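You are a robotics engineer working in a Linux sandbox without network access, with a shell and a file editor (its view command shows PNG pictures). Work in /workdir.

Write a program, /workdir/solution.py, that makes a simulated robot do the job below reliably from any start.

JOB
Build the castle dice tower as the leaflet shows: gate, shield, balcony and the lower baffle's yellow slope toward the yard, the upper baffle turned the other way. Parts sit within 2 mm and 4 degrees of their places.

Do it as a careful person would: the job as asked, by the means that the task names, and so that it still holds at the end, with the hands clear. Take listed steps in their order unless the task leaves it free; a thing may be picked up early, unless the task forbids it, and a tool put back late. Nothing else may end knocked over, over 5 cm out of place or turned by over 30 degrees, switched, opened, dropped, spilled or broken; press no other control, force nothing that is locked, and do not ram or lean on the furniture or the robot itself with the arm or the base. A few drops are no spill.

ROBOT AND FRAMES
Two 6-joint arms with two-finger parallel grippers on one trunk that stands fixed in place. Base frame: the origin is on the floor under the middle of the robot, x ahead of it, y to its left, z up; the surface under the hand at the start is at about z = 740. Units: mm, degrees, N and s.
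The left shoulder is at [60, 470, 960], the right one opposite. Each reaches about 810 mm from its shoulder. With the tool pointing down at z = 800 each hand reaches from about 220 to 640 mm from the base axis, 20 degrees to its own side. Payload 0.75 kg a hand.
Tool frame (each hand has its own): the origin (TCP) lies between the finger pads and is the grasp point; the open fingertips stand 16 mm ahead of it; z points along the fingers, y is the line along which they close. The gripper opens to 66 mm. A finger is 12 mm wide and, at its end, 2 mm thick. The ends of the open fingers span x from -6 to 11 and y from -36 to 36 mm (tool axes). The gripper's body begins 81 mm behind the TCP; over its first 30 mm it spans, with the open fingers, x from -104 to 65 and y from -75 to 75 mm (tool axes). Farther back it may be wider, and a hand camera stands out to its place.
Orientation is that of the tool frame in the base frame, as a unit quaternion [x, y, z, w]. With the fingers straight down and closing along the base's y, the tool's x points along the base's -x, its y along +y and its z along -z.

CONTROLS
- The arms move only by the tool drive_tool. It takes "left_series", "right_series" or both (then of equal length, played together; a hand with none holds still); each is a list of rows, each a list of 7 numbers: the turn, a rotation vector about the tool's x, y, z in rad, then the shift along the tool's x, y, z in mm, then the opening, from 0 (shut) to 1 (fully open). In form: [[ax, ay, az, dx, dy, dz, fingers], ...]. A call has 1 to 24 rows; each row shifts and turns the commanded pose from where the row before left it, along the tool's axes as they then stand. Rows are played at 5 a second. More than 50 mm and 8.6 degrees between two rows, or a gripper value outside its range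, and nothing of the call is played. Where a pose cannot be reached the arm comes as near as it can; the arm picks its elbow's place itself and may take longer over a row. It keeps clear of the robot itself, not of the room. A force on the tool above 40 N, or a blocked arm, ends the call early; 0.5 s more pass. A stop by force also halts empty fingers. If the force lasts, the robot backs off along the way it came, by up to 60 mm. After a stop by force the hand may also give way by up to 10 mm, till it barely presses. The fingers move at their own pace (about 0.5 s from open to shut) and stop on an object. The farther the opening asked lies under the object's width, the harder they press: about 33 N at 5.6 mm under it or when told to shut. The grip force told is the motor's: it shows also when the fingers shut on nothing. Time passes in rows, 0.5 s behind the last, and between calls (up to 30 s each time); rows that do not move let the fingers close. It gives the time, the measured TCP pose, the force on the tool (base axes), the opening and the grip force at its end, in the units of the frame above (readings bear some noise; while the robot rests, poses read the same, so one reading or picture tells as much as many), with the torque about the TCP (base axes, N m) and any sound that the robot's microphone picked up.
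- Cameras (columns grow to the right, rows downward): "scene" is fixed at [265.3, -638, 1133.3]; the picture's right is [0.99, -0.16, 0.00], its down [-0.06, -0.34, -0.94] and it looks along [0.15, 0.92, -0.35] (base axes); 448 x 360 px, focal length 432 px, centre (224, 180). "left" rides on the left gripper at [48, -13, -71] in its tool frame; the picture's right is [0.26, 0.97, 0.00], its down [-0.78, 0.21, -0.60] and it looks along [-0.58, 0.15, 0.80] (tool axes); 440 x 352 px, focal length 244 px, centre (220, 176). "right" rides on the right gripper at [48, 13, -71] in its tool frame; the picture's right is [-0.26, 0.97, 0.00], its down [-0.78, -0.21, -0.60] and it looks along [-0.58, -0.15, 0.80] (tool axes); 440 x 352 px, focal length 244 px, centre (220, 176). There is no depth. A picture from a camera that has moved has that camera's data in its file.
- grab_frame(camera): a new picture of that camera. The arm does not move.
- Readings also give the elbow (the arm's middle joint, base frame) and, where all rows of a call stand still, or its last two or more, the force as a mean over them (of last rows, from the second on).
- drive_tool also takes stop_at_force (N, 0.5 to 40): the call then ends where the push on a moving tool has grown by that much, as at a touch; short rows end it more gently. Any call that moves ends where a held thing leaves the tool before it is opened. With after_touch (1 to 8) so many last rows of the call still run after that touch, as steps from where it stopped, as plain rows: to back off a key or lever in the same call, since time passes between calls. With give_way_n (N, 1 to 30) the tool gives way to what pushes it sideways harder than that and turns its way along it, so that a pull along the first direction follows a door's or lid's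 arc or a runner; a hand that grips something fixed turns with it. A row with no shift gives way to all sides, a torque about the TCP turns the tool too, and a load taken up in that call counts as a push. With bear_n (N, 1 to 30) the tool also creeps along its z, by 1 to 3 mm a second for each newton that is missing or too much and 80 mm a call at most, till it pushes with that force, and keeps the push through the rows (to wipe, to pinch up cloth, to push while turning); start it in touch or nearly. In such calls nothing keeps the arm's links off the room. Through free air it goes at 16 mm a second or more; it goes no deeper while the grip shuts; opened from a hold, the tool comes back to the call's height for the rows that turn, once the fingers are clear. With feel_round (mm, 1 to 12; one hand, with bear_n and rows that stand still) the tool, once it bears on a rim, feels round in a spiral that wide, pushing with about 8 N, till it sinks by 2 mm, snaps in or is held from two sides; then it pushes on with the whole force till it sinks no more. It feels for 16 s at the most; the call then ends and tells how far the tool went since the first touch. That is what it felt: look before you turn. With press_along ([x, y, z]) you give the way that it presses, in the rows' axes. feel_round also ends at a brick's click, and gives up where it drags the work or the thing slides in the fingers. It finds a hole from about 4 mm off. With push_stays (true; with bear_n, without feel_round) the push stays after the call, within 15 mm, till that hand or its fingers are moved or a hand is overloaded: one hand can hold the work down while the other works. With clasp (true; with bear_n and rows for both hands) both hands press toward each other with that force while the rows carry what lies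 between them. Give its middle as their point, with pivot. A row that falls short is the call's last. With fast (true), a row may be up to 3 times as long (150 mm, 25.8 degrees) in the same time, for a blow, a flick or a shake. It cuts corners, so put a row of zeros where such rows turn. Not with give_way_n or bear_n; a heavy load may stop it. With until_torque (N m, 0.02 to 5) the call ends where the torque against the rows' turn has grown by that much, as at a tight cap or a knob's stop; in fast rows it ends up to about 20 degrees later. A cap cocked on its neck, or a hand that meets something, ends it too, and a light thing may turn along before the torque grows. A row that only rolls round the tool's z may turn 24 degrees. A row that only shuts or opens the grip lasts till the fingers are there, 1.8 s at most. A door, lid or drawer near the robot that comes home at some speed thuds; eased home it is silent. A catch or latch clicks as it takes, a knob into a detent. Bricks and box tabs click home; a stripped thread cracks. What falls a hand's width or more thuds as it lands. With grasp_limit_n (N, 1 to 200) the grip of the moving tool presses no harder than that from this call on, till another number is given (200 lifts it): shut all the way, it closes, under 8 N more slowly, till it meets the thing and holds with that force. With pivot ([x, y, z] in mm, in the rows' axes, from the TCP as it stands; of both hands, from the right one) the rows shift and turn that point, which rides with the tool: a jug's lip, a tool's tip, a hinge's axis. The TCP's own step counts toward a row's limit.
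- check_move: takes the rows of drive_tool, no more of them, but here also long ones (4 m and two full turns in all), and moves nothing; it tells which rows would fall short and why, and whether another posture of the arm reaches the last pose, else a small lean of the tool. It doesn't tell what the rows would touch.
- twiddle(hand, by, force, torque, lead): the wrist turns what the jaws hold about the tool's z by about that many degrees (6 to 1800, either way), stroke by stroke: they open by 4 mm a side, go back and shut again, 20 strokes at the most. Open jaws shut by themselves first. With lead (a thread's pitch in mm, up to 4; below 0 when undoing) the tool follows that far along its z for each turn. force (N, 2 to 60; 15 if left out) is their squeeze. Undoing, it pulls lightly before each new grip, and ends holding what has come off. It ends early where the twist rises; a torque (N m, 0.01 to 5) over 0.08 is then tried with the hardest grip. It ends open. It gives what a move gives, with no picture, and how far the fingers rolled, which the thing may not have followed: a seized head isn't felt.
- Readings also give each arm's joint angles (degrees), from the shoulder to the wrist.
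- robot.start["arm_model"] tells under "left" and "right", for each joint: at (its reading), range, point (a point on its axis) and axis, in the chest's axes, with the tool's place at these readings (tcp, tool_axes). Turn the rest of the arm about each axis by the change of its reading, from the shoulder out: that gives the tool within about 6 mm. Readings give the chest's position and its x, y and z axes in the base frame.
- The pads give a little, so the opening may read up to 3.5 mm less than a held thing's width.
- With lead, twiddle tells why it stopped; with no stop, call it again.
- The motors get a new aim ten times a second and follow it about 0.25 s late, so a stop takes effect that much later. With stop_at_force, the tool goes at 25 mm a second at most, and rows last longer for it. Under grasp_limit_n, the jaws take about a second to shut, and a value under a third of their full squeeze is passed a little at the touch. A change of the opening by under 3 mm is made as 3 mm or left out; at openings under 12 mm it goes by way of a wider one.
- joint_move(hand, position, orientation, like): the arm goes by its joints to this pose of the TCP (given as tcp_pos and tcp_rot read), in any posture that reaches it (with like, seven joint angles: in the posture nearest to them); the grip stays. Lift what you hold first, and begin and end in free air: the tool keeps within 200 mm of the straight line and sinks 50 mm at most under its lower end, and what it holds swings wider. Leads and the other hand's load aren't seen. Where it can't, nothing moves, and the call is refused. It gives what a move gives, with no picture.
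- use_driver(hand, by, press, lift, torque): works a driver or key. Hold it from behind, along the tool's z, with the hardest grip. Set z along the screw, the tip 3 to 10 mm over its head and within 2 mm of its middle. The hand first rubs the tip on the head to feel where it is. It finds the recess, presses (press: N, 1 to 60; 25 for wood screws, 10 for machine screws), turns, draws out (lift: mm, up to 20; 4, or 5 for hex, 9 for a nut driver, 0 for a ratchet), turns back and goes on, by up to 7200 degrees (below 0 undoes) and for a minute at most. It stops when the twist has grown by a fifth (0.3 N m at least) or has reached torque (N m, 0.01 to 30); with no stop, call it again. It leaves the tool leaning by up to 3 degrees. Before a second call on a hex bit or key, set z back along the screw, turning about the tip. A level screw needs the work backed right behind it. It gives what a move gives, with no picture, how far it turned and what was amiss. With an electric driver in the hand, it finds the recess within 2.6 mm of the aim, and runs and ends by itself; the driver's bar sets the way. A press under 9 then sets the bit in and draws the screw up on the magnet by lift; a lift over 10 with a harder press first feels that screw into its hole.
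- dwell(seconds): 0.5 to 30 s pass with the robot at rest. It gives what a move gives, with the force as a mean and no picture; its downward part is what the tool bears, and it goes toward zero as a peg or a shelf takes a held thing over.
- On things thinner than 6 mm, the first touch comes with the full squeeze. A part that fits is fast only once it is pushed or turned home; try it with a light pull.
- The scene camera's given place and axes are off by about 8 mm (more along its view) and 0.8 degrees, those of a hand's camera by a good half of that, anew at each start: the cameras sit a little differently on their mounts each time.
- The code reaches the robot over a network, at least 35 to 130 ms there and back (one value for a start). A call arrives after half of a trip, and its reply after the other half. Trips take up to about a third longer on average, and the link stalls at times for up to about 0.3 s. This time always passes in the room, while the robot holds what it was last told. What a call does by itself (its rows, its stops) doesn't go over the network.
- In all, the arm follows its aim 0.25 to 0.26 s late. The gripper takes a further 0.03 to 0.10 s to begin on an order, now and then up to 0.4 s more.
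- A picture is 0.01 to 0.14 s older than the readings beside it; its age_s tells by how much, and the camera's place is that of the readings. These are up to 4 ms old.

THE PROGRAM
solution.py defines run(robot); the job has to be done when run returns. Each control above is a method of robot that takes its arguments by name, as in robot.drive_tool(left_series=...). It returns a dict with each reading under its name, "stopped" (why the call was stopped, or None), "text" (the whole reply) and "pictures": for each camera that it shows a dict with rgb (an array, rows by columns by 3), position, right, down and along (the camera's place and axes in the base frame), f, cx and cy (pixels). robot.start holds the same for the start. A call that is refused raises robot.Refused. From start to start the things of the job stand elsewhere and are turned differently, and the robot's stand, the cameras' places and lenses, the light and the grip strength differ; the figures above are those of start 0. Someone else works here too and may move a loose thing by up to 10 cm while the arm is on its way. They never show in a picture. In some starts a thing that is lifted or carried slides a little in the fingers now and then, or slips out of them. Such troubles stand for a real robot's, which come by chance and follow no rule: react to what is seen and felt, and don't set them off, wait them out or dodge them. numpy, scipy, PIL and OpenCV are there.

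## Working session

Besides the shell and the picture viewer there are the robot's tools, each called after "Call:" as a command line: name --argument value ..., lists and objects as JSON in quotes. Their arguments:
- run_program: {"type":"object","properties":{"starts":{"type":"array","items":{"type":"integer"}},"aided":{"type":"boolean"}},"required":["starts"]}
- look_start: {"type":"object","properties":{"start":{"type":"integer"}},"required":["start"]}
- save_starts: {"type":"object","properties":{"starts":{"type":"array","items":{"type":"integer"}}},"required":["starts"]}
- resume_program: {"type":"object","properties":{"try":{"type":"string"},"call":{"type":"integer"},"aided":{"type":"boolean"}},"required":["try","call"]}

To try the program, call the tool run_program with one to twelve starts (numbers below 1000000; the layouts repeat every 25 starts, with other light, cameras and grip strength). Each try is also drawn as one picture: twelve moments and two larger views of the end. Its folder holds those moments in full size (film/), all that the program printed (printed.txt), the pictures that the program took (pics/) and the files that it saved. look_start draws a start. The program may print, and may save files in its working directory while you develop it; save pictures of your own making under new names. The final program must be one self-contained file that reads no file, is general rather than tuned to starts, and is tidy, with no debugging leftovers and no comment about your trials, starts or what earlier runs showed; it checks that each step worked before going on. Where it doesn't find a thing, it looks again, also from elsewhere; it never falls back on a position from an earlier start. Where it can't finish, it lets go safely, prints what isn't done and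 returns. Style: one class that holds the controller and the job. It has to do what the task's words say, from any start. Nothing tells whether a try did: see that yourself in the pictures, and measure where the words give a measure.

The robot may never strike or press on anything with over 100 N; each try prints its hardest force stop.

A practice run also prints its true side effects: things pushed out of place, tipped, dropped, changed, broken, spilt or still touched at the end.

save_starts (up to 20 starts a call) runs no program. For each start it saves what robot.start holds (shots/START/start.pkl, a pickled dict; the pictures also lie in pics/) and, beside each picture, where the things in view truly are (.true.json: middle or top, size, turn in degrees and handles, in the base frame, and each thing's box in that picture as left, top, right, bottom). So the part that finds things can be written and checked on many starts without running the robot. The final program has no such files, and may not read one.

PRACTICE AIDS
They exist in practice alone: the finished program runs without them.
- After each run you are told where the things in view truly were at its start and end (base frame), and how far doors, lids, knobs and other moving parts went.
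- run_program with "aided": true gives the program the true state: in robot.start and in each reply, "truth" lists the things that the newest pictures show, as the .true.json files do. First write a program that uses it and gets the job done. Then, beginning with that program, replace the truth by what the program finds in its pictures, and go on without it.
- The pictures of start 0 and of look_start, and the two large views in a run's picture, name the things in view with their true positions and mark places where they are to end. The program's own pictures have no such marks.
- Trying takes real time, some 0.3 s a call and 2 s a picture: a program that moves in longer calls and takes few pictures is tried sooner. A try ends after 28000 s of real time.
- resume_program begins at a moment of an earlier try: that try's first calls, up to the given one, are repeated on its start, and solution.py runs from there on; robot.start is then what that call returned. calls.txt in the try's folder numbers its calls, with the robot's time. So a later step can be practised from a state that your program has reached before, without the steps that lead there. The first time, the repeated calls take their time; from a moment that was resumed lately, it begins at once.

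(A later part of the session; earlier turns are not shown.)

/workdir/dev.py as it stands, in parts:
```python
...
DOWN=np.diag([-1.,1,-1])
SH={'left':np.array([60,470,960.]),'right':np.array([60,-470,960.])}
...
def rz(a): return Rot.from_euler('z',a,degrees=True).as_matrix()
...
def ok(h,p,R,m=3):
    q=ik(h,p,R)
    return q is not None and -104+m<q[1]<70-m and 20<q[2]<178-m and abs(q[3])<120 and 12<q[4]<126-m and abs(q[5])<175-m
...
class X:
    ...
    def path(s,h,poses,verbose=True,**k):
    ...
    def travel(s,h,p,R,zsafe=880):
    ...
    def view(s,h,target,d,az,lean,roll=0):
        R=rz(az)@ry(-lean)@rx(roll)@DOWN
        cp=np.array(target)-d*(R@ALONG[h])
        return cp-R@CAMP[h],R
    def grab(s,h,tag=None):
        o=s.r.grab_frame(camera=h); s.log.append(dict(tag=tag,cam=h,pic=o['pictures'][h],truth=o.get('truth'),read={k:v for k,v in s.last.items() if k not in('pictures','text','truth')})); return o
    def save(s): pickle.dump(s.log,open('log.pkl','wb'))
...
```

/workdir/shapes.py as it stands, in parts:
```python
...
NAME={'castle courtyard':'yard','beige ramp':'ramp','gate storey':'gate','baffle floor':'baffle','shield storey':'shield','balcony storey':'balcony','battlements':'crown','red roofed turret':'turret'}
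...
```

View /workdir/tmp/a.png

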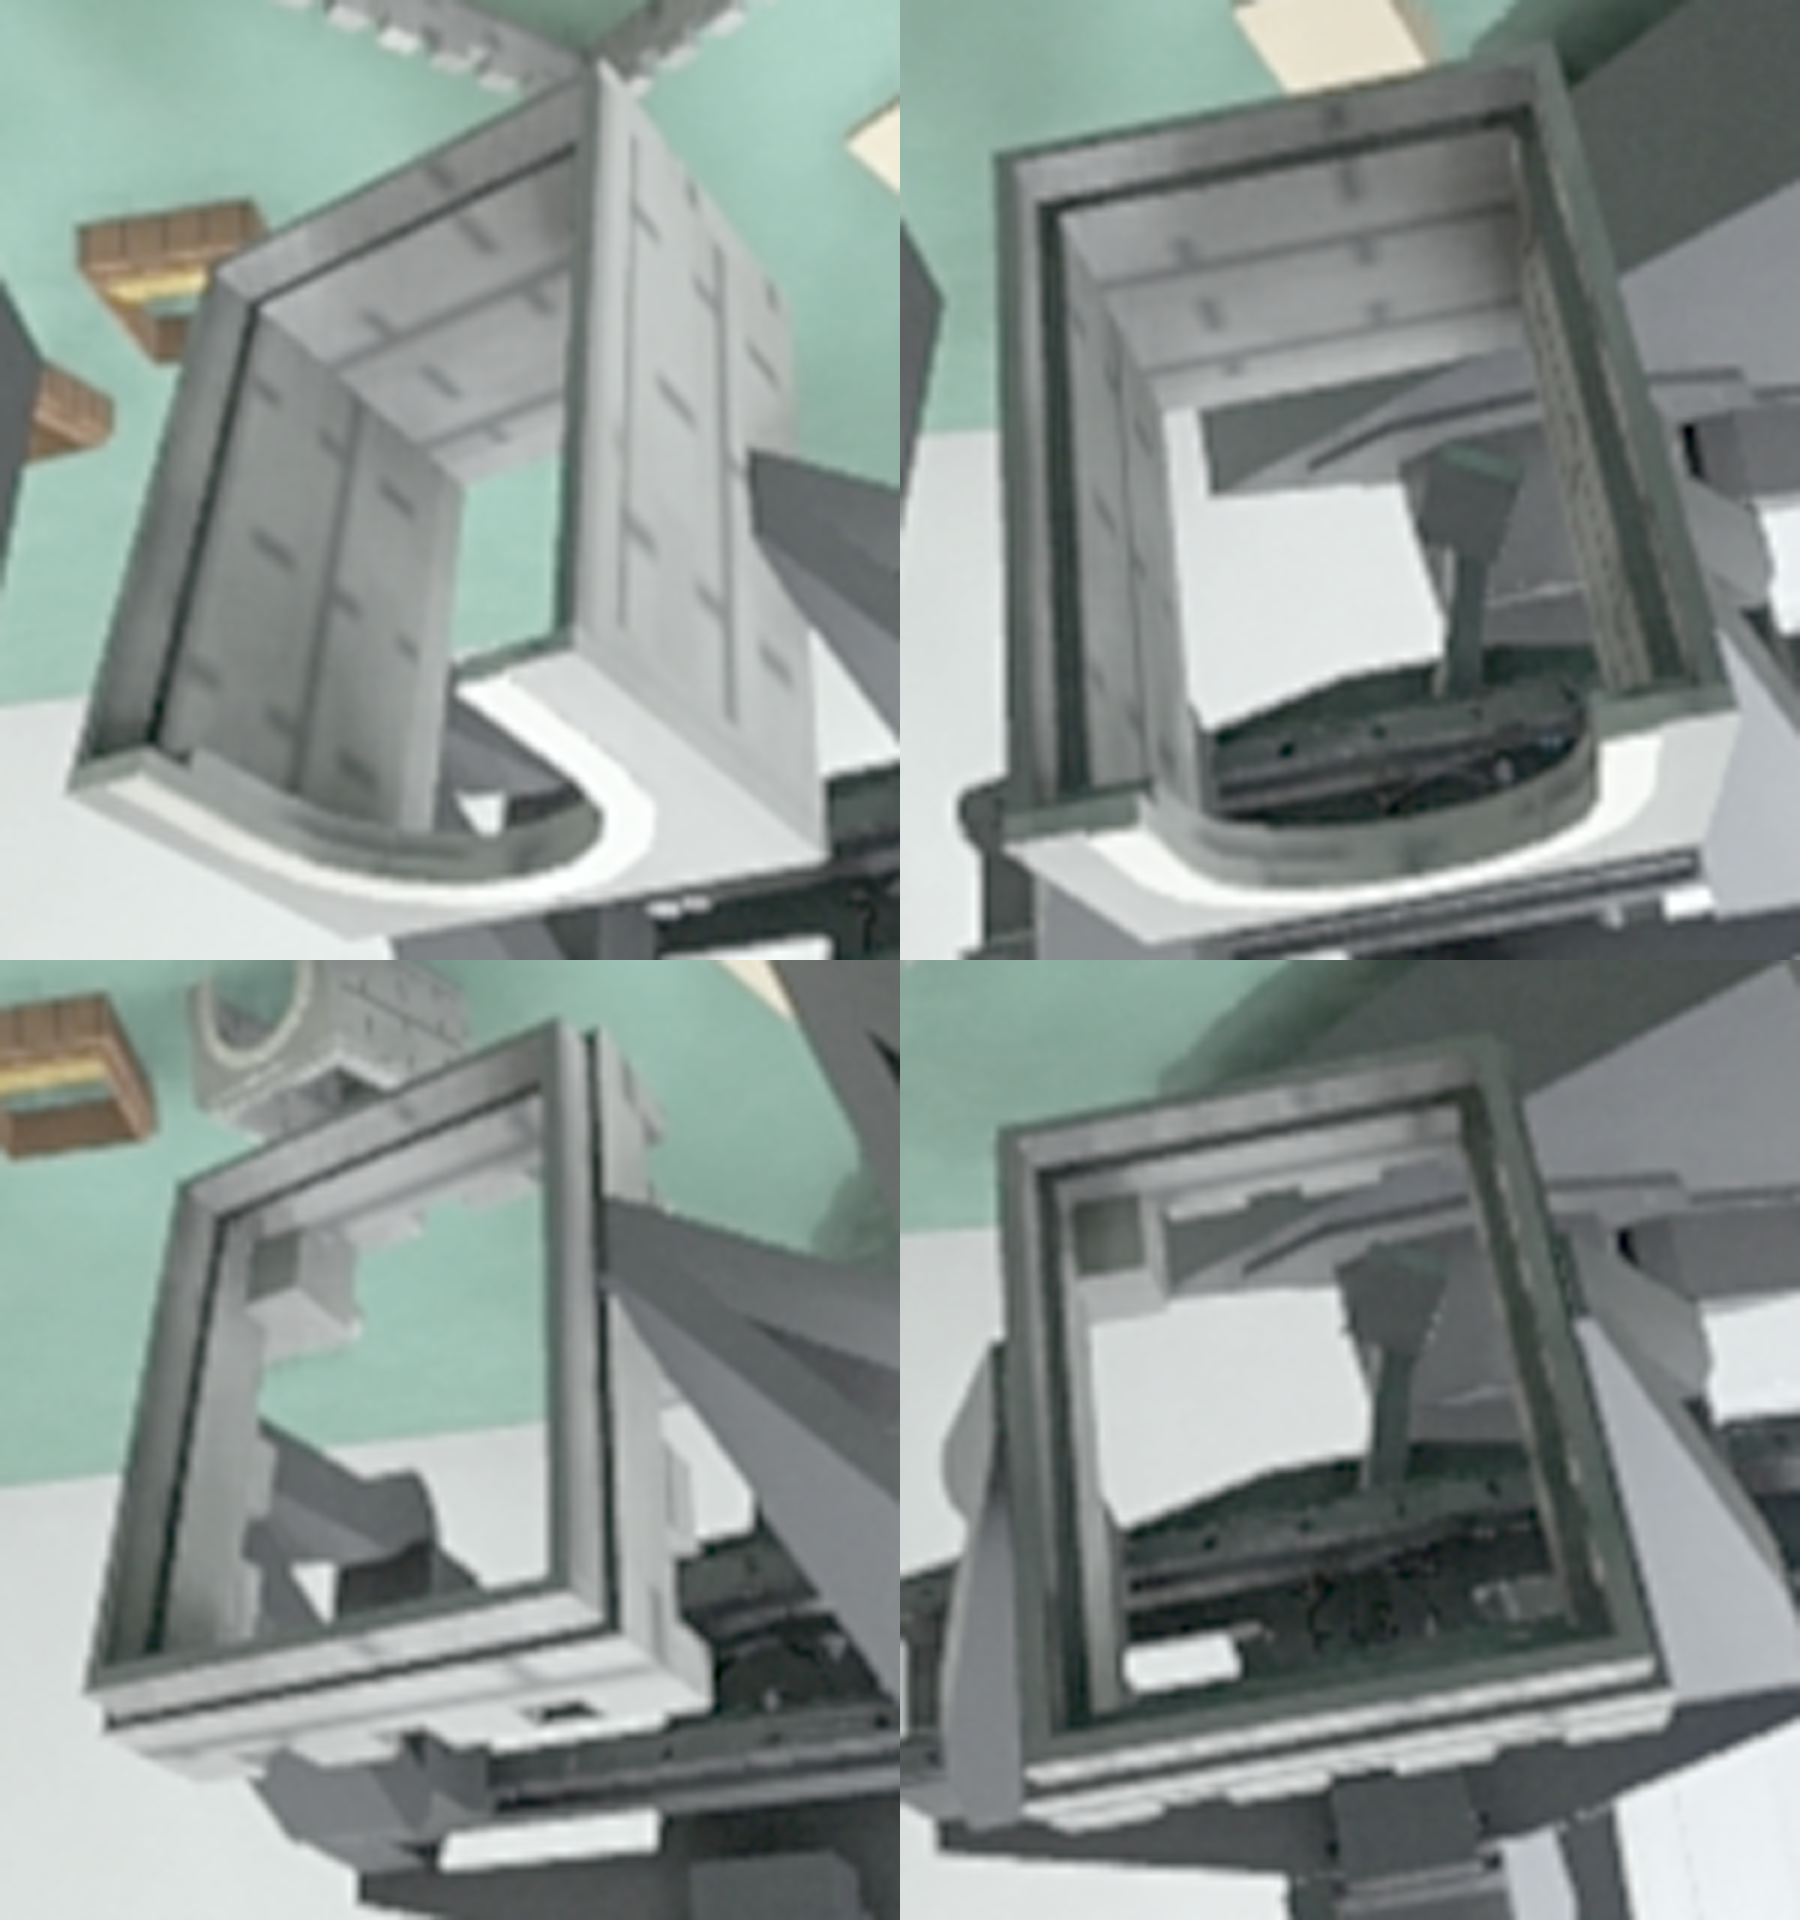

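```bash
cd /workdir; cat > t10.py <<'E'
import json,glob,numpy as np,cv2
from shapes import NAME
ims=[]
for s in range(12):
    th={}
    for f in glob.glob(f'shots/{s}/pics/*.true.json'):
        for t in json.load(open(f))['things']: th[(t['name'],tuple(t['centre']))]=t
    im=np.full((560,480,3),255,np.uint8)
    px=lambda p:(int((p[0])*0.5),int((600-p[1])*0.5))
    for sh in((60,470),(60,-470)):
        cv2.circle(im,px(sh),299,(200,200,200)); cv2.circle(im,px(sh),360,(230,200,200))
    out=[]
    for (n,c),t in th.items():
        a=np.radians(t['yaw']); R=np.array([[np.cos(a),-np.sin(a)],[np.sin(a),np.cos(a)]])
        pts=np.array([[-1,-1],[1,-1],[1,1],[-1,1]])*np.array(t['size'][:2])/2@R.T+c[:2]
        cv2.polylines(im,[np.array([px(p) for p in pts])],True,(0,0,0)); cv2.putText(im,NAME.get(n,n)[:4],px(c),0,0.4,(0,0,255))
        if n in NAME: out.append(f"{NAME[n][:4]}:{min(np.hypot(c[0]-60,c[1]-470),np.hypot(c[0]-60,c[1]+470)):.0f}")
        else: out.append(f"[{n} {c} {t['size']} {t['yaw']} {t.get('tilt')}]")
    print(s,' '.join(out)); cv2.putText(im,str(s),(10,20),0,0.7,(0,0,0)); ims.append(im)
cv2.imwrite('tmp/a.png',np.vstack([np.hstack(ims[i:i+4]) for i in (0,4,8)]))
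E
python t10.py
```

```text
0 yard:465 ramp:286 gate:396 baff:464 shie:633 baff:528 balc:505 crow:582 turr:601 [leaflet (737.0, 79.0, 873.0) [420.0, 193.0, 265.0] -91.0 0]
1 yard:634 ramp:443 gate:355 baff:567 shie:485 baff:465 balc:481 crow:586 turr:618
2 yard:590 ramp:581 gate:463 baff:685 shie:484 baff:698 balc:551 crow:684 turr:654
3 yard:512 ramp:618 gate:457 baff:715 shie:619 baff:459 balc:448 crow:628 turr:511
4 yard:507 ramp:552 gate:491 baff:555 shie:435 baff:629 balc:590 crow:650 turr:585
5 yard:568 ramp:425 gate:322 baff:435 shie:536 baff:550 balc:551 crow:586 turr:453
6 yard:562 ramp:492 gate:560 baff:539 shie:413 baff:607 balc:392 crow:506 turr:665
7 yard:658 ramp:460 gate:515 baff:674 shie:539 baff:517 balc:558 crow:490 turr:569
8 yard:697 ramp:424 gate:575 baff:620 shie:541 baff:540 balc:447 crow:583 turr:665
9 yard:588 ramp:508 gate:438 baff:551 shie:594 baff:684 balc:604 crow:670 turr:529
10 yard:550 ramp:699 gate:530 baff:476 shie:445 baff:562 balc:560 crow:718 turr:392
11 yard:371 ramp:479 gate:669 baff:534 shie:497 baff:289 balc:424 crow:503 turr:548
```

View /workdir/tmp/a.png

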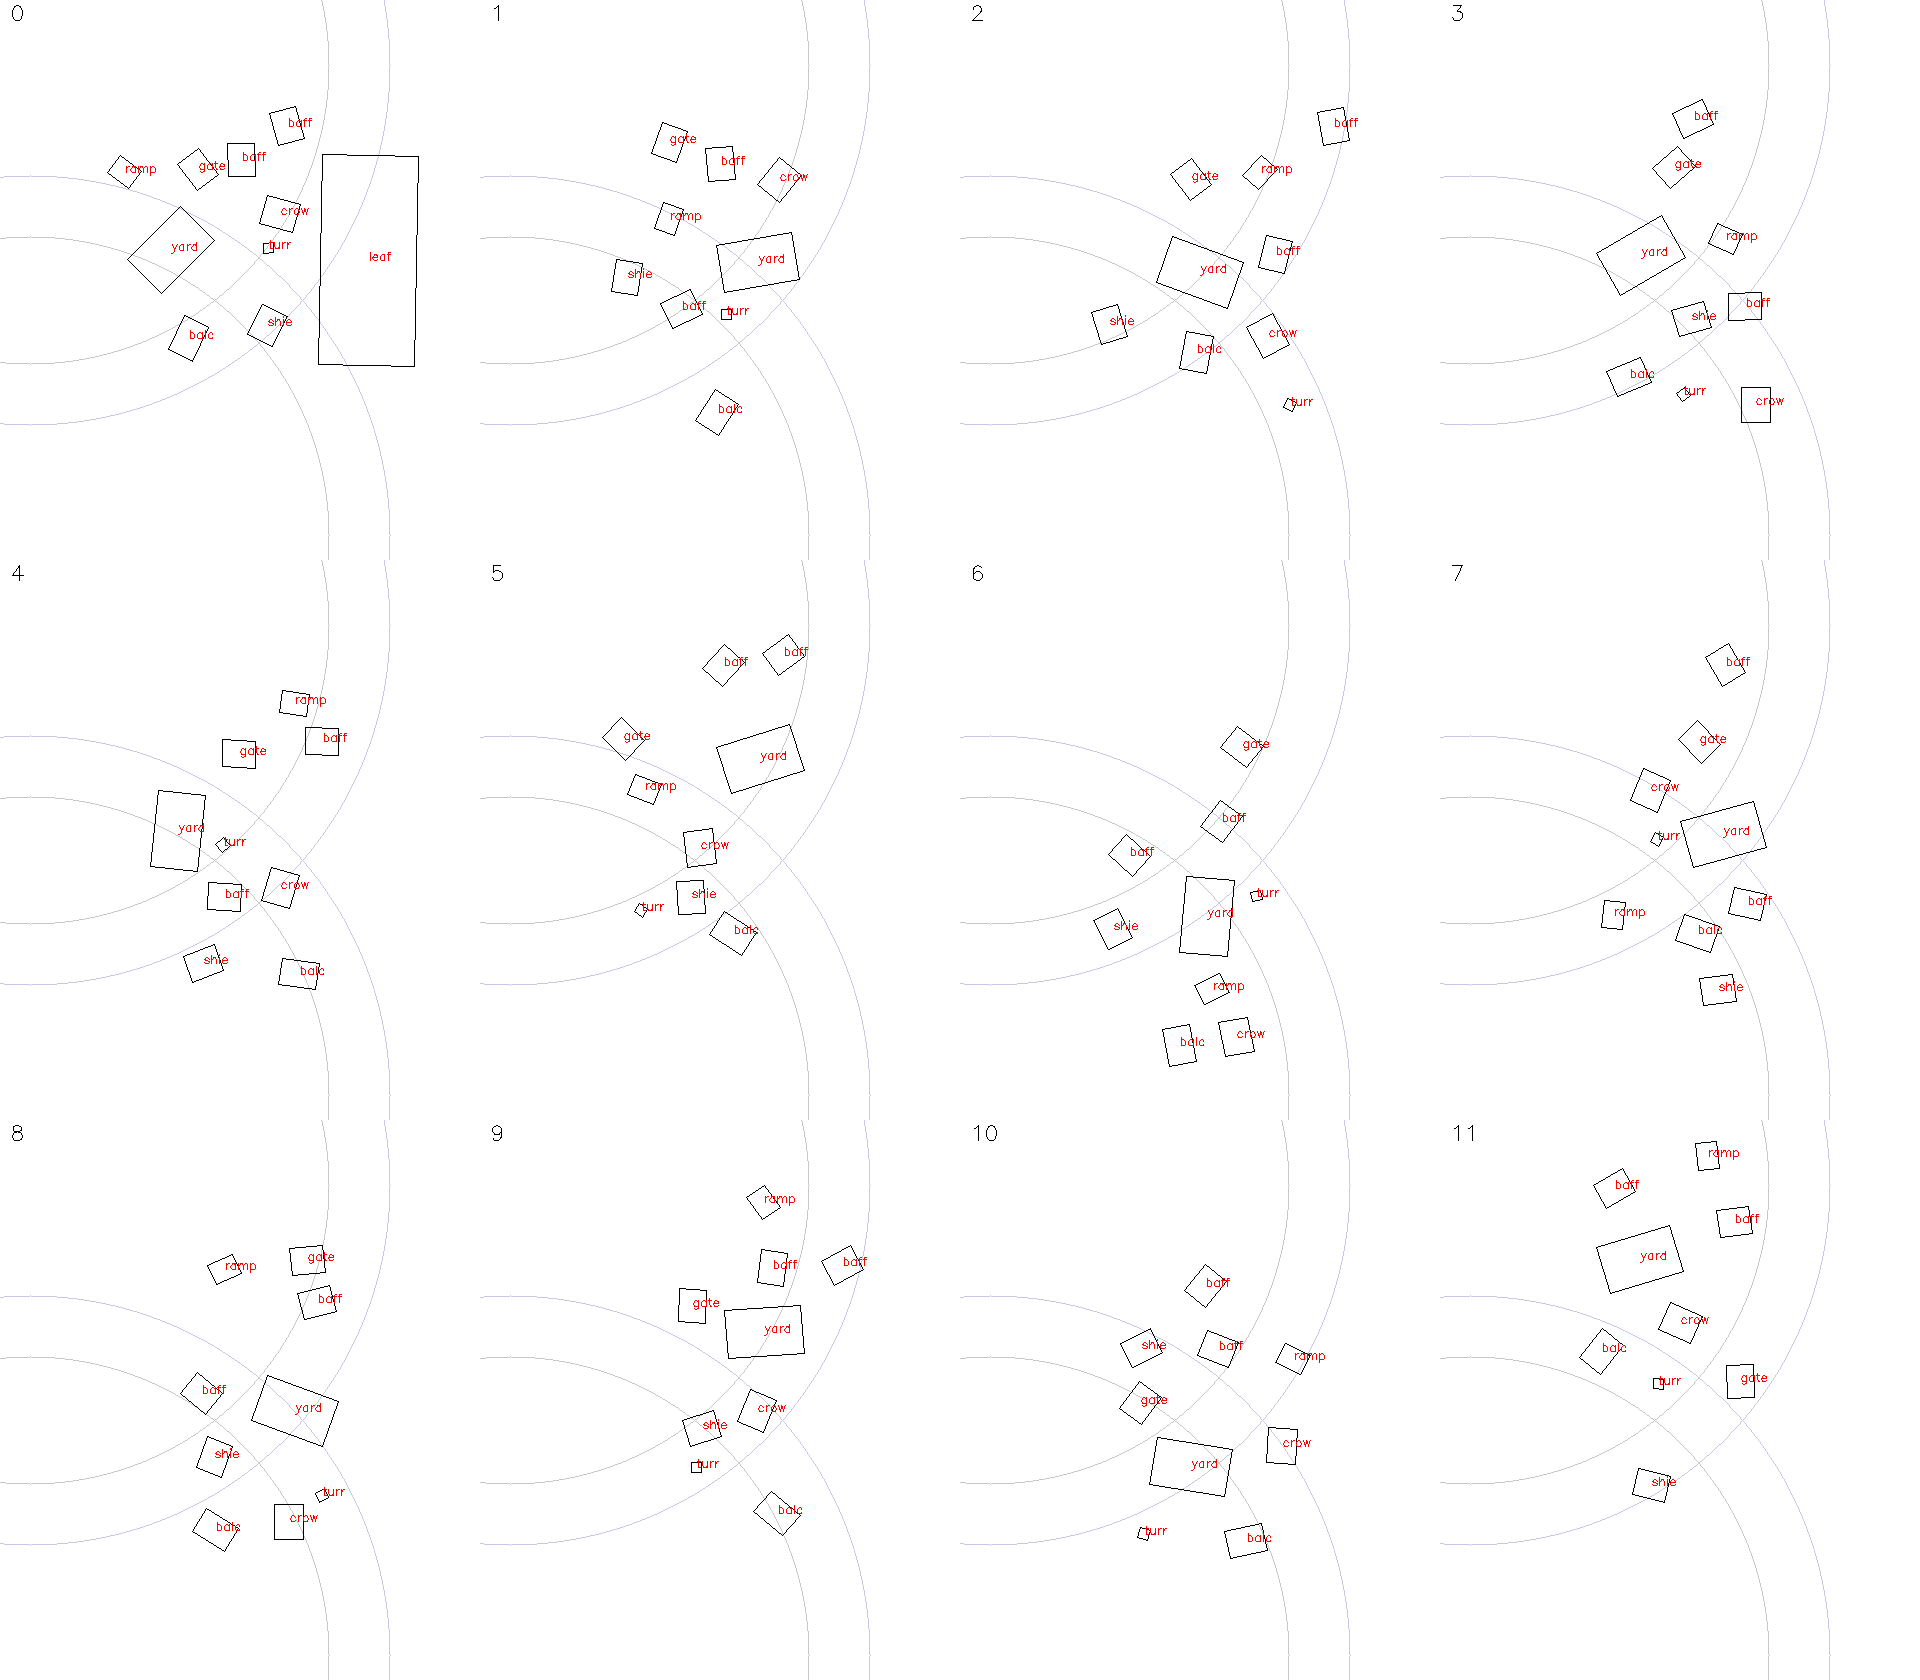

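```bash
cd /workdir; python - <<'E'
import pickle,numpy as np
for s in range(12):
    d=pickle.load(open(f'shots/{s}/start.pkl','rb'))
    print(s,d['chest position'],np.round(d['chest axes'],3).tolist()[0],d['left_tcp_pos'],d['right_tcp_pos'],d['pictures']['left']['f'],d['pictures']['right']['f'],d['pictures']['left']['cx'])
print(d['arm_model']['left'])
print(d['text'])
E
cat > solution.py <<'E'
import sys,json,glob,os; sys.path.insert(0,'/workdir')
from dev import *
def run(robot):
    x=X(robot); s=int(os.getcwd().split('start')[-1])%25
    th={}
    for f in glob.glob(f'/workdir/shots/{s}/pics/*.true.json'):
        for t in json.load(open(f))['things']:
            if t['name']!='leaflet': th[(t['name'],tuple(t['centre']))]=t
    def polar(h,r,az,z):
        az=az if h=='left' else -az
        return SH[h]*[1,1,0]+rz(az)@[r,0,z],rz(az)@DOWN
    for h in('left','right'): x.travel(h,*polar(h,320,5,950))
    for h in('left','right'):
        for r,az in((320,5),(320,-30),(320,-62),(490,-60),(500,-37),(500,-14),(490,8)):
            x.travel(h,*polar(h,r,az,950)); x.grab(h,'survey')
        for t in th.values():
            c=np.array(t['centre'],float)
            if (c[1]>0)!=(h=='left'): continue
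            d=c-SH[h]; r=np.hypot(*d[:2]); az=np.degrees(np.arctan2(d[1],d[0])); best=None
            for yaw in ((t['yaw']+90,t['yaw']-90) if r<540 else ())+(az,):
                if abs((yaw-az+180)%360-180)>95: continue
                for lean in(0,10,20,30):
                    p,R=x.view(h,c,210 if 'court' in t['name'] else 165,yaw,lean)
                    if best is None and ok(h,p,R) and p[2]>830: best=p,R
            if best: x.travel(h,*best); x.grab(h,t['name'])
        x.travel(h,*polar(h,320,5,950))
    x.save()
E
```

```text
0 [0.1, -0.2, 960.2] [1.0, 0.0, 0.0] [396.9, 264.8, 1057.1] [343.6, -84.1, 1012.9] 244.2 244.2 220.0
1 [0.2, 0.1, 959.9] [1.0, 0.0, 0.0] [300.4, 189.0, 1079.2] [325.0, -140.6, 1031.6] 244.2 244.2 220.0
2 [0.1, -0.1, 959.9] [1.0, -0.0, 0.0] [327.3, 136.2, 1057.6] [367.0, -201.2, 1027.8] 244.2 244.2 220.0
3 [0.1, 0.2, 959.9] [1.0, 0.0, 0.0] [325.9, 139.8, 1058.9] [327.8, -135.6, 1041.7] 244.2 244.2 220.0
4 [0.1, -0.0, 960.2] [1.0, -0.0, 0.0] [318.1, 156.7, 1060.2] [371.8, -190.9, 989.4] 244.2 244.2 220.0
5 [0.1, 0.0, 959.9] [1.0, 0.0, 0.0] [317.3, 158.6, 1058.3] [279.9, -76.6, 1047.8] 244.2 244.2 220.0
6 [0.0, 0.1, 960.1] [1.0, 0.0, 0.0] [278.5, 82.0, 1056.5] [321.7, -266.7, 1085.3] 244.2 244.2 220.0
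7 [-0.0, -0.0, 959.9] [1.0, -0.0, 0.0] [276.4, 88.8, 1077.8] [275.8, -91.0, 1077.7] 244.2 244.2 220.0
8 [0.0, 0.1, 960.0] [1.0, 0.0, 0.0] [264.2, 120.8, 1068.3] [326.4, -136.7, 1049.1] 244.2 244.2 220.0
9 [0.2, 0.1, 960.1] [1.0, -0.0, 0.0] [326.2, 138.6, 1026.3] [344.3, -81.2, 1010.1] 244.2 244.2 220.0
10 [0.0, 0.1, 960.0] [1.0, 0.0, 0.0] [337.7, 107.2, 1031.8] [433.7, -346.8, 1029.9] 244.2 244.2 220.0
11 [0.0, 0.1, 960.2] [1.0, 0.0, 0.0] [437.0, 372.5, 984.8] [289.2, -24.4, 1047.1] 244.2 244.2 220.0
{'at': [14.56, 7.74, 0.0, 94.73, -0.06, 78.4, 14.51], 'range': [[-175.0, 175.0], [-104.0, 70.0], [0.0, 0.0], [2.0, 178.0], [-175.0, 175.0], [-105.0, 126.0], [-175.0, 175.0]], 'point': [[60.0, 470.0, -48.1], [60.0, 470.0, 0.0], [60.0, 470.0, 0.0], [156.2, 445.0, 289.3], [345.2, 395.9, 246.1], [439.7, 371.4, 224.5], [438.2, 371.9, 119.8]], 'axis': [[0.0, 0.0, -1.0], [0.2514, 0.9679, 0.0], [0.0, 0.0, 0.0], [0.2514, 0.9679, 0.0], [-0.9451, 0.2455, 0.2158], [0.2516, 0.9678, 0.001], [0.0143, -0.0047, 0.9999]], 'slides': [False, False, False, False, False, False, False], 'tcp': [436.9, 372.3, 24.8], 'tool_axes': [[-0.9999, 0.0004, 0.0135], [0.0004, 1.0, 0.0047], [-0.0135, 0.0047, -0.9999]]}
clock: 0.0
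left_tcp_pos: [437.0, 372.5, 984.8]
left_tcp_rot: [0.0, 1.0, 0.003, -0.007]
left_wrist_force: [-0.2, -0.4, 1.1]
left_torque: [-0.01, 0.05, 0.02]
left_finger_gap: 66.0
left_grip_force: 0.1
left_joint angles: [14.6, 7.7, 0.0, 94.7, -0.1, 78.4, 14.5]
left_elbow: [156.0, 445.0, 1249.0]
right_tcp_pos: [289.2, -24.4, 1047.1]
right_tcp_rot: [-0.001, 1.0, -0.006, -0.003]
right_wrist_force: [-0.9, -0.9, 0.0]
right_torque: [0.05, 0.01, 0.02]
right_finger_gap: 66.0
right_grip_force: 0.0
right_joint angles: [62.8, 32.4, 0.0, 44.9, 0.0, 103.5, 62.6]
right_elbow: [157.1, -281.8, 1180.9]
chest position: [0.0, 0.1, 960.2]
chest axes: [[1.0, 0.0, 0.0], [0.0, 1.0, 0.0], [0.0, 0.0, 1.0]]
```

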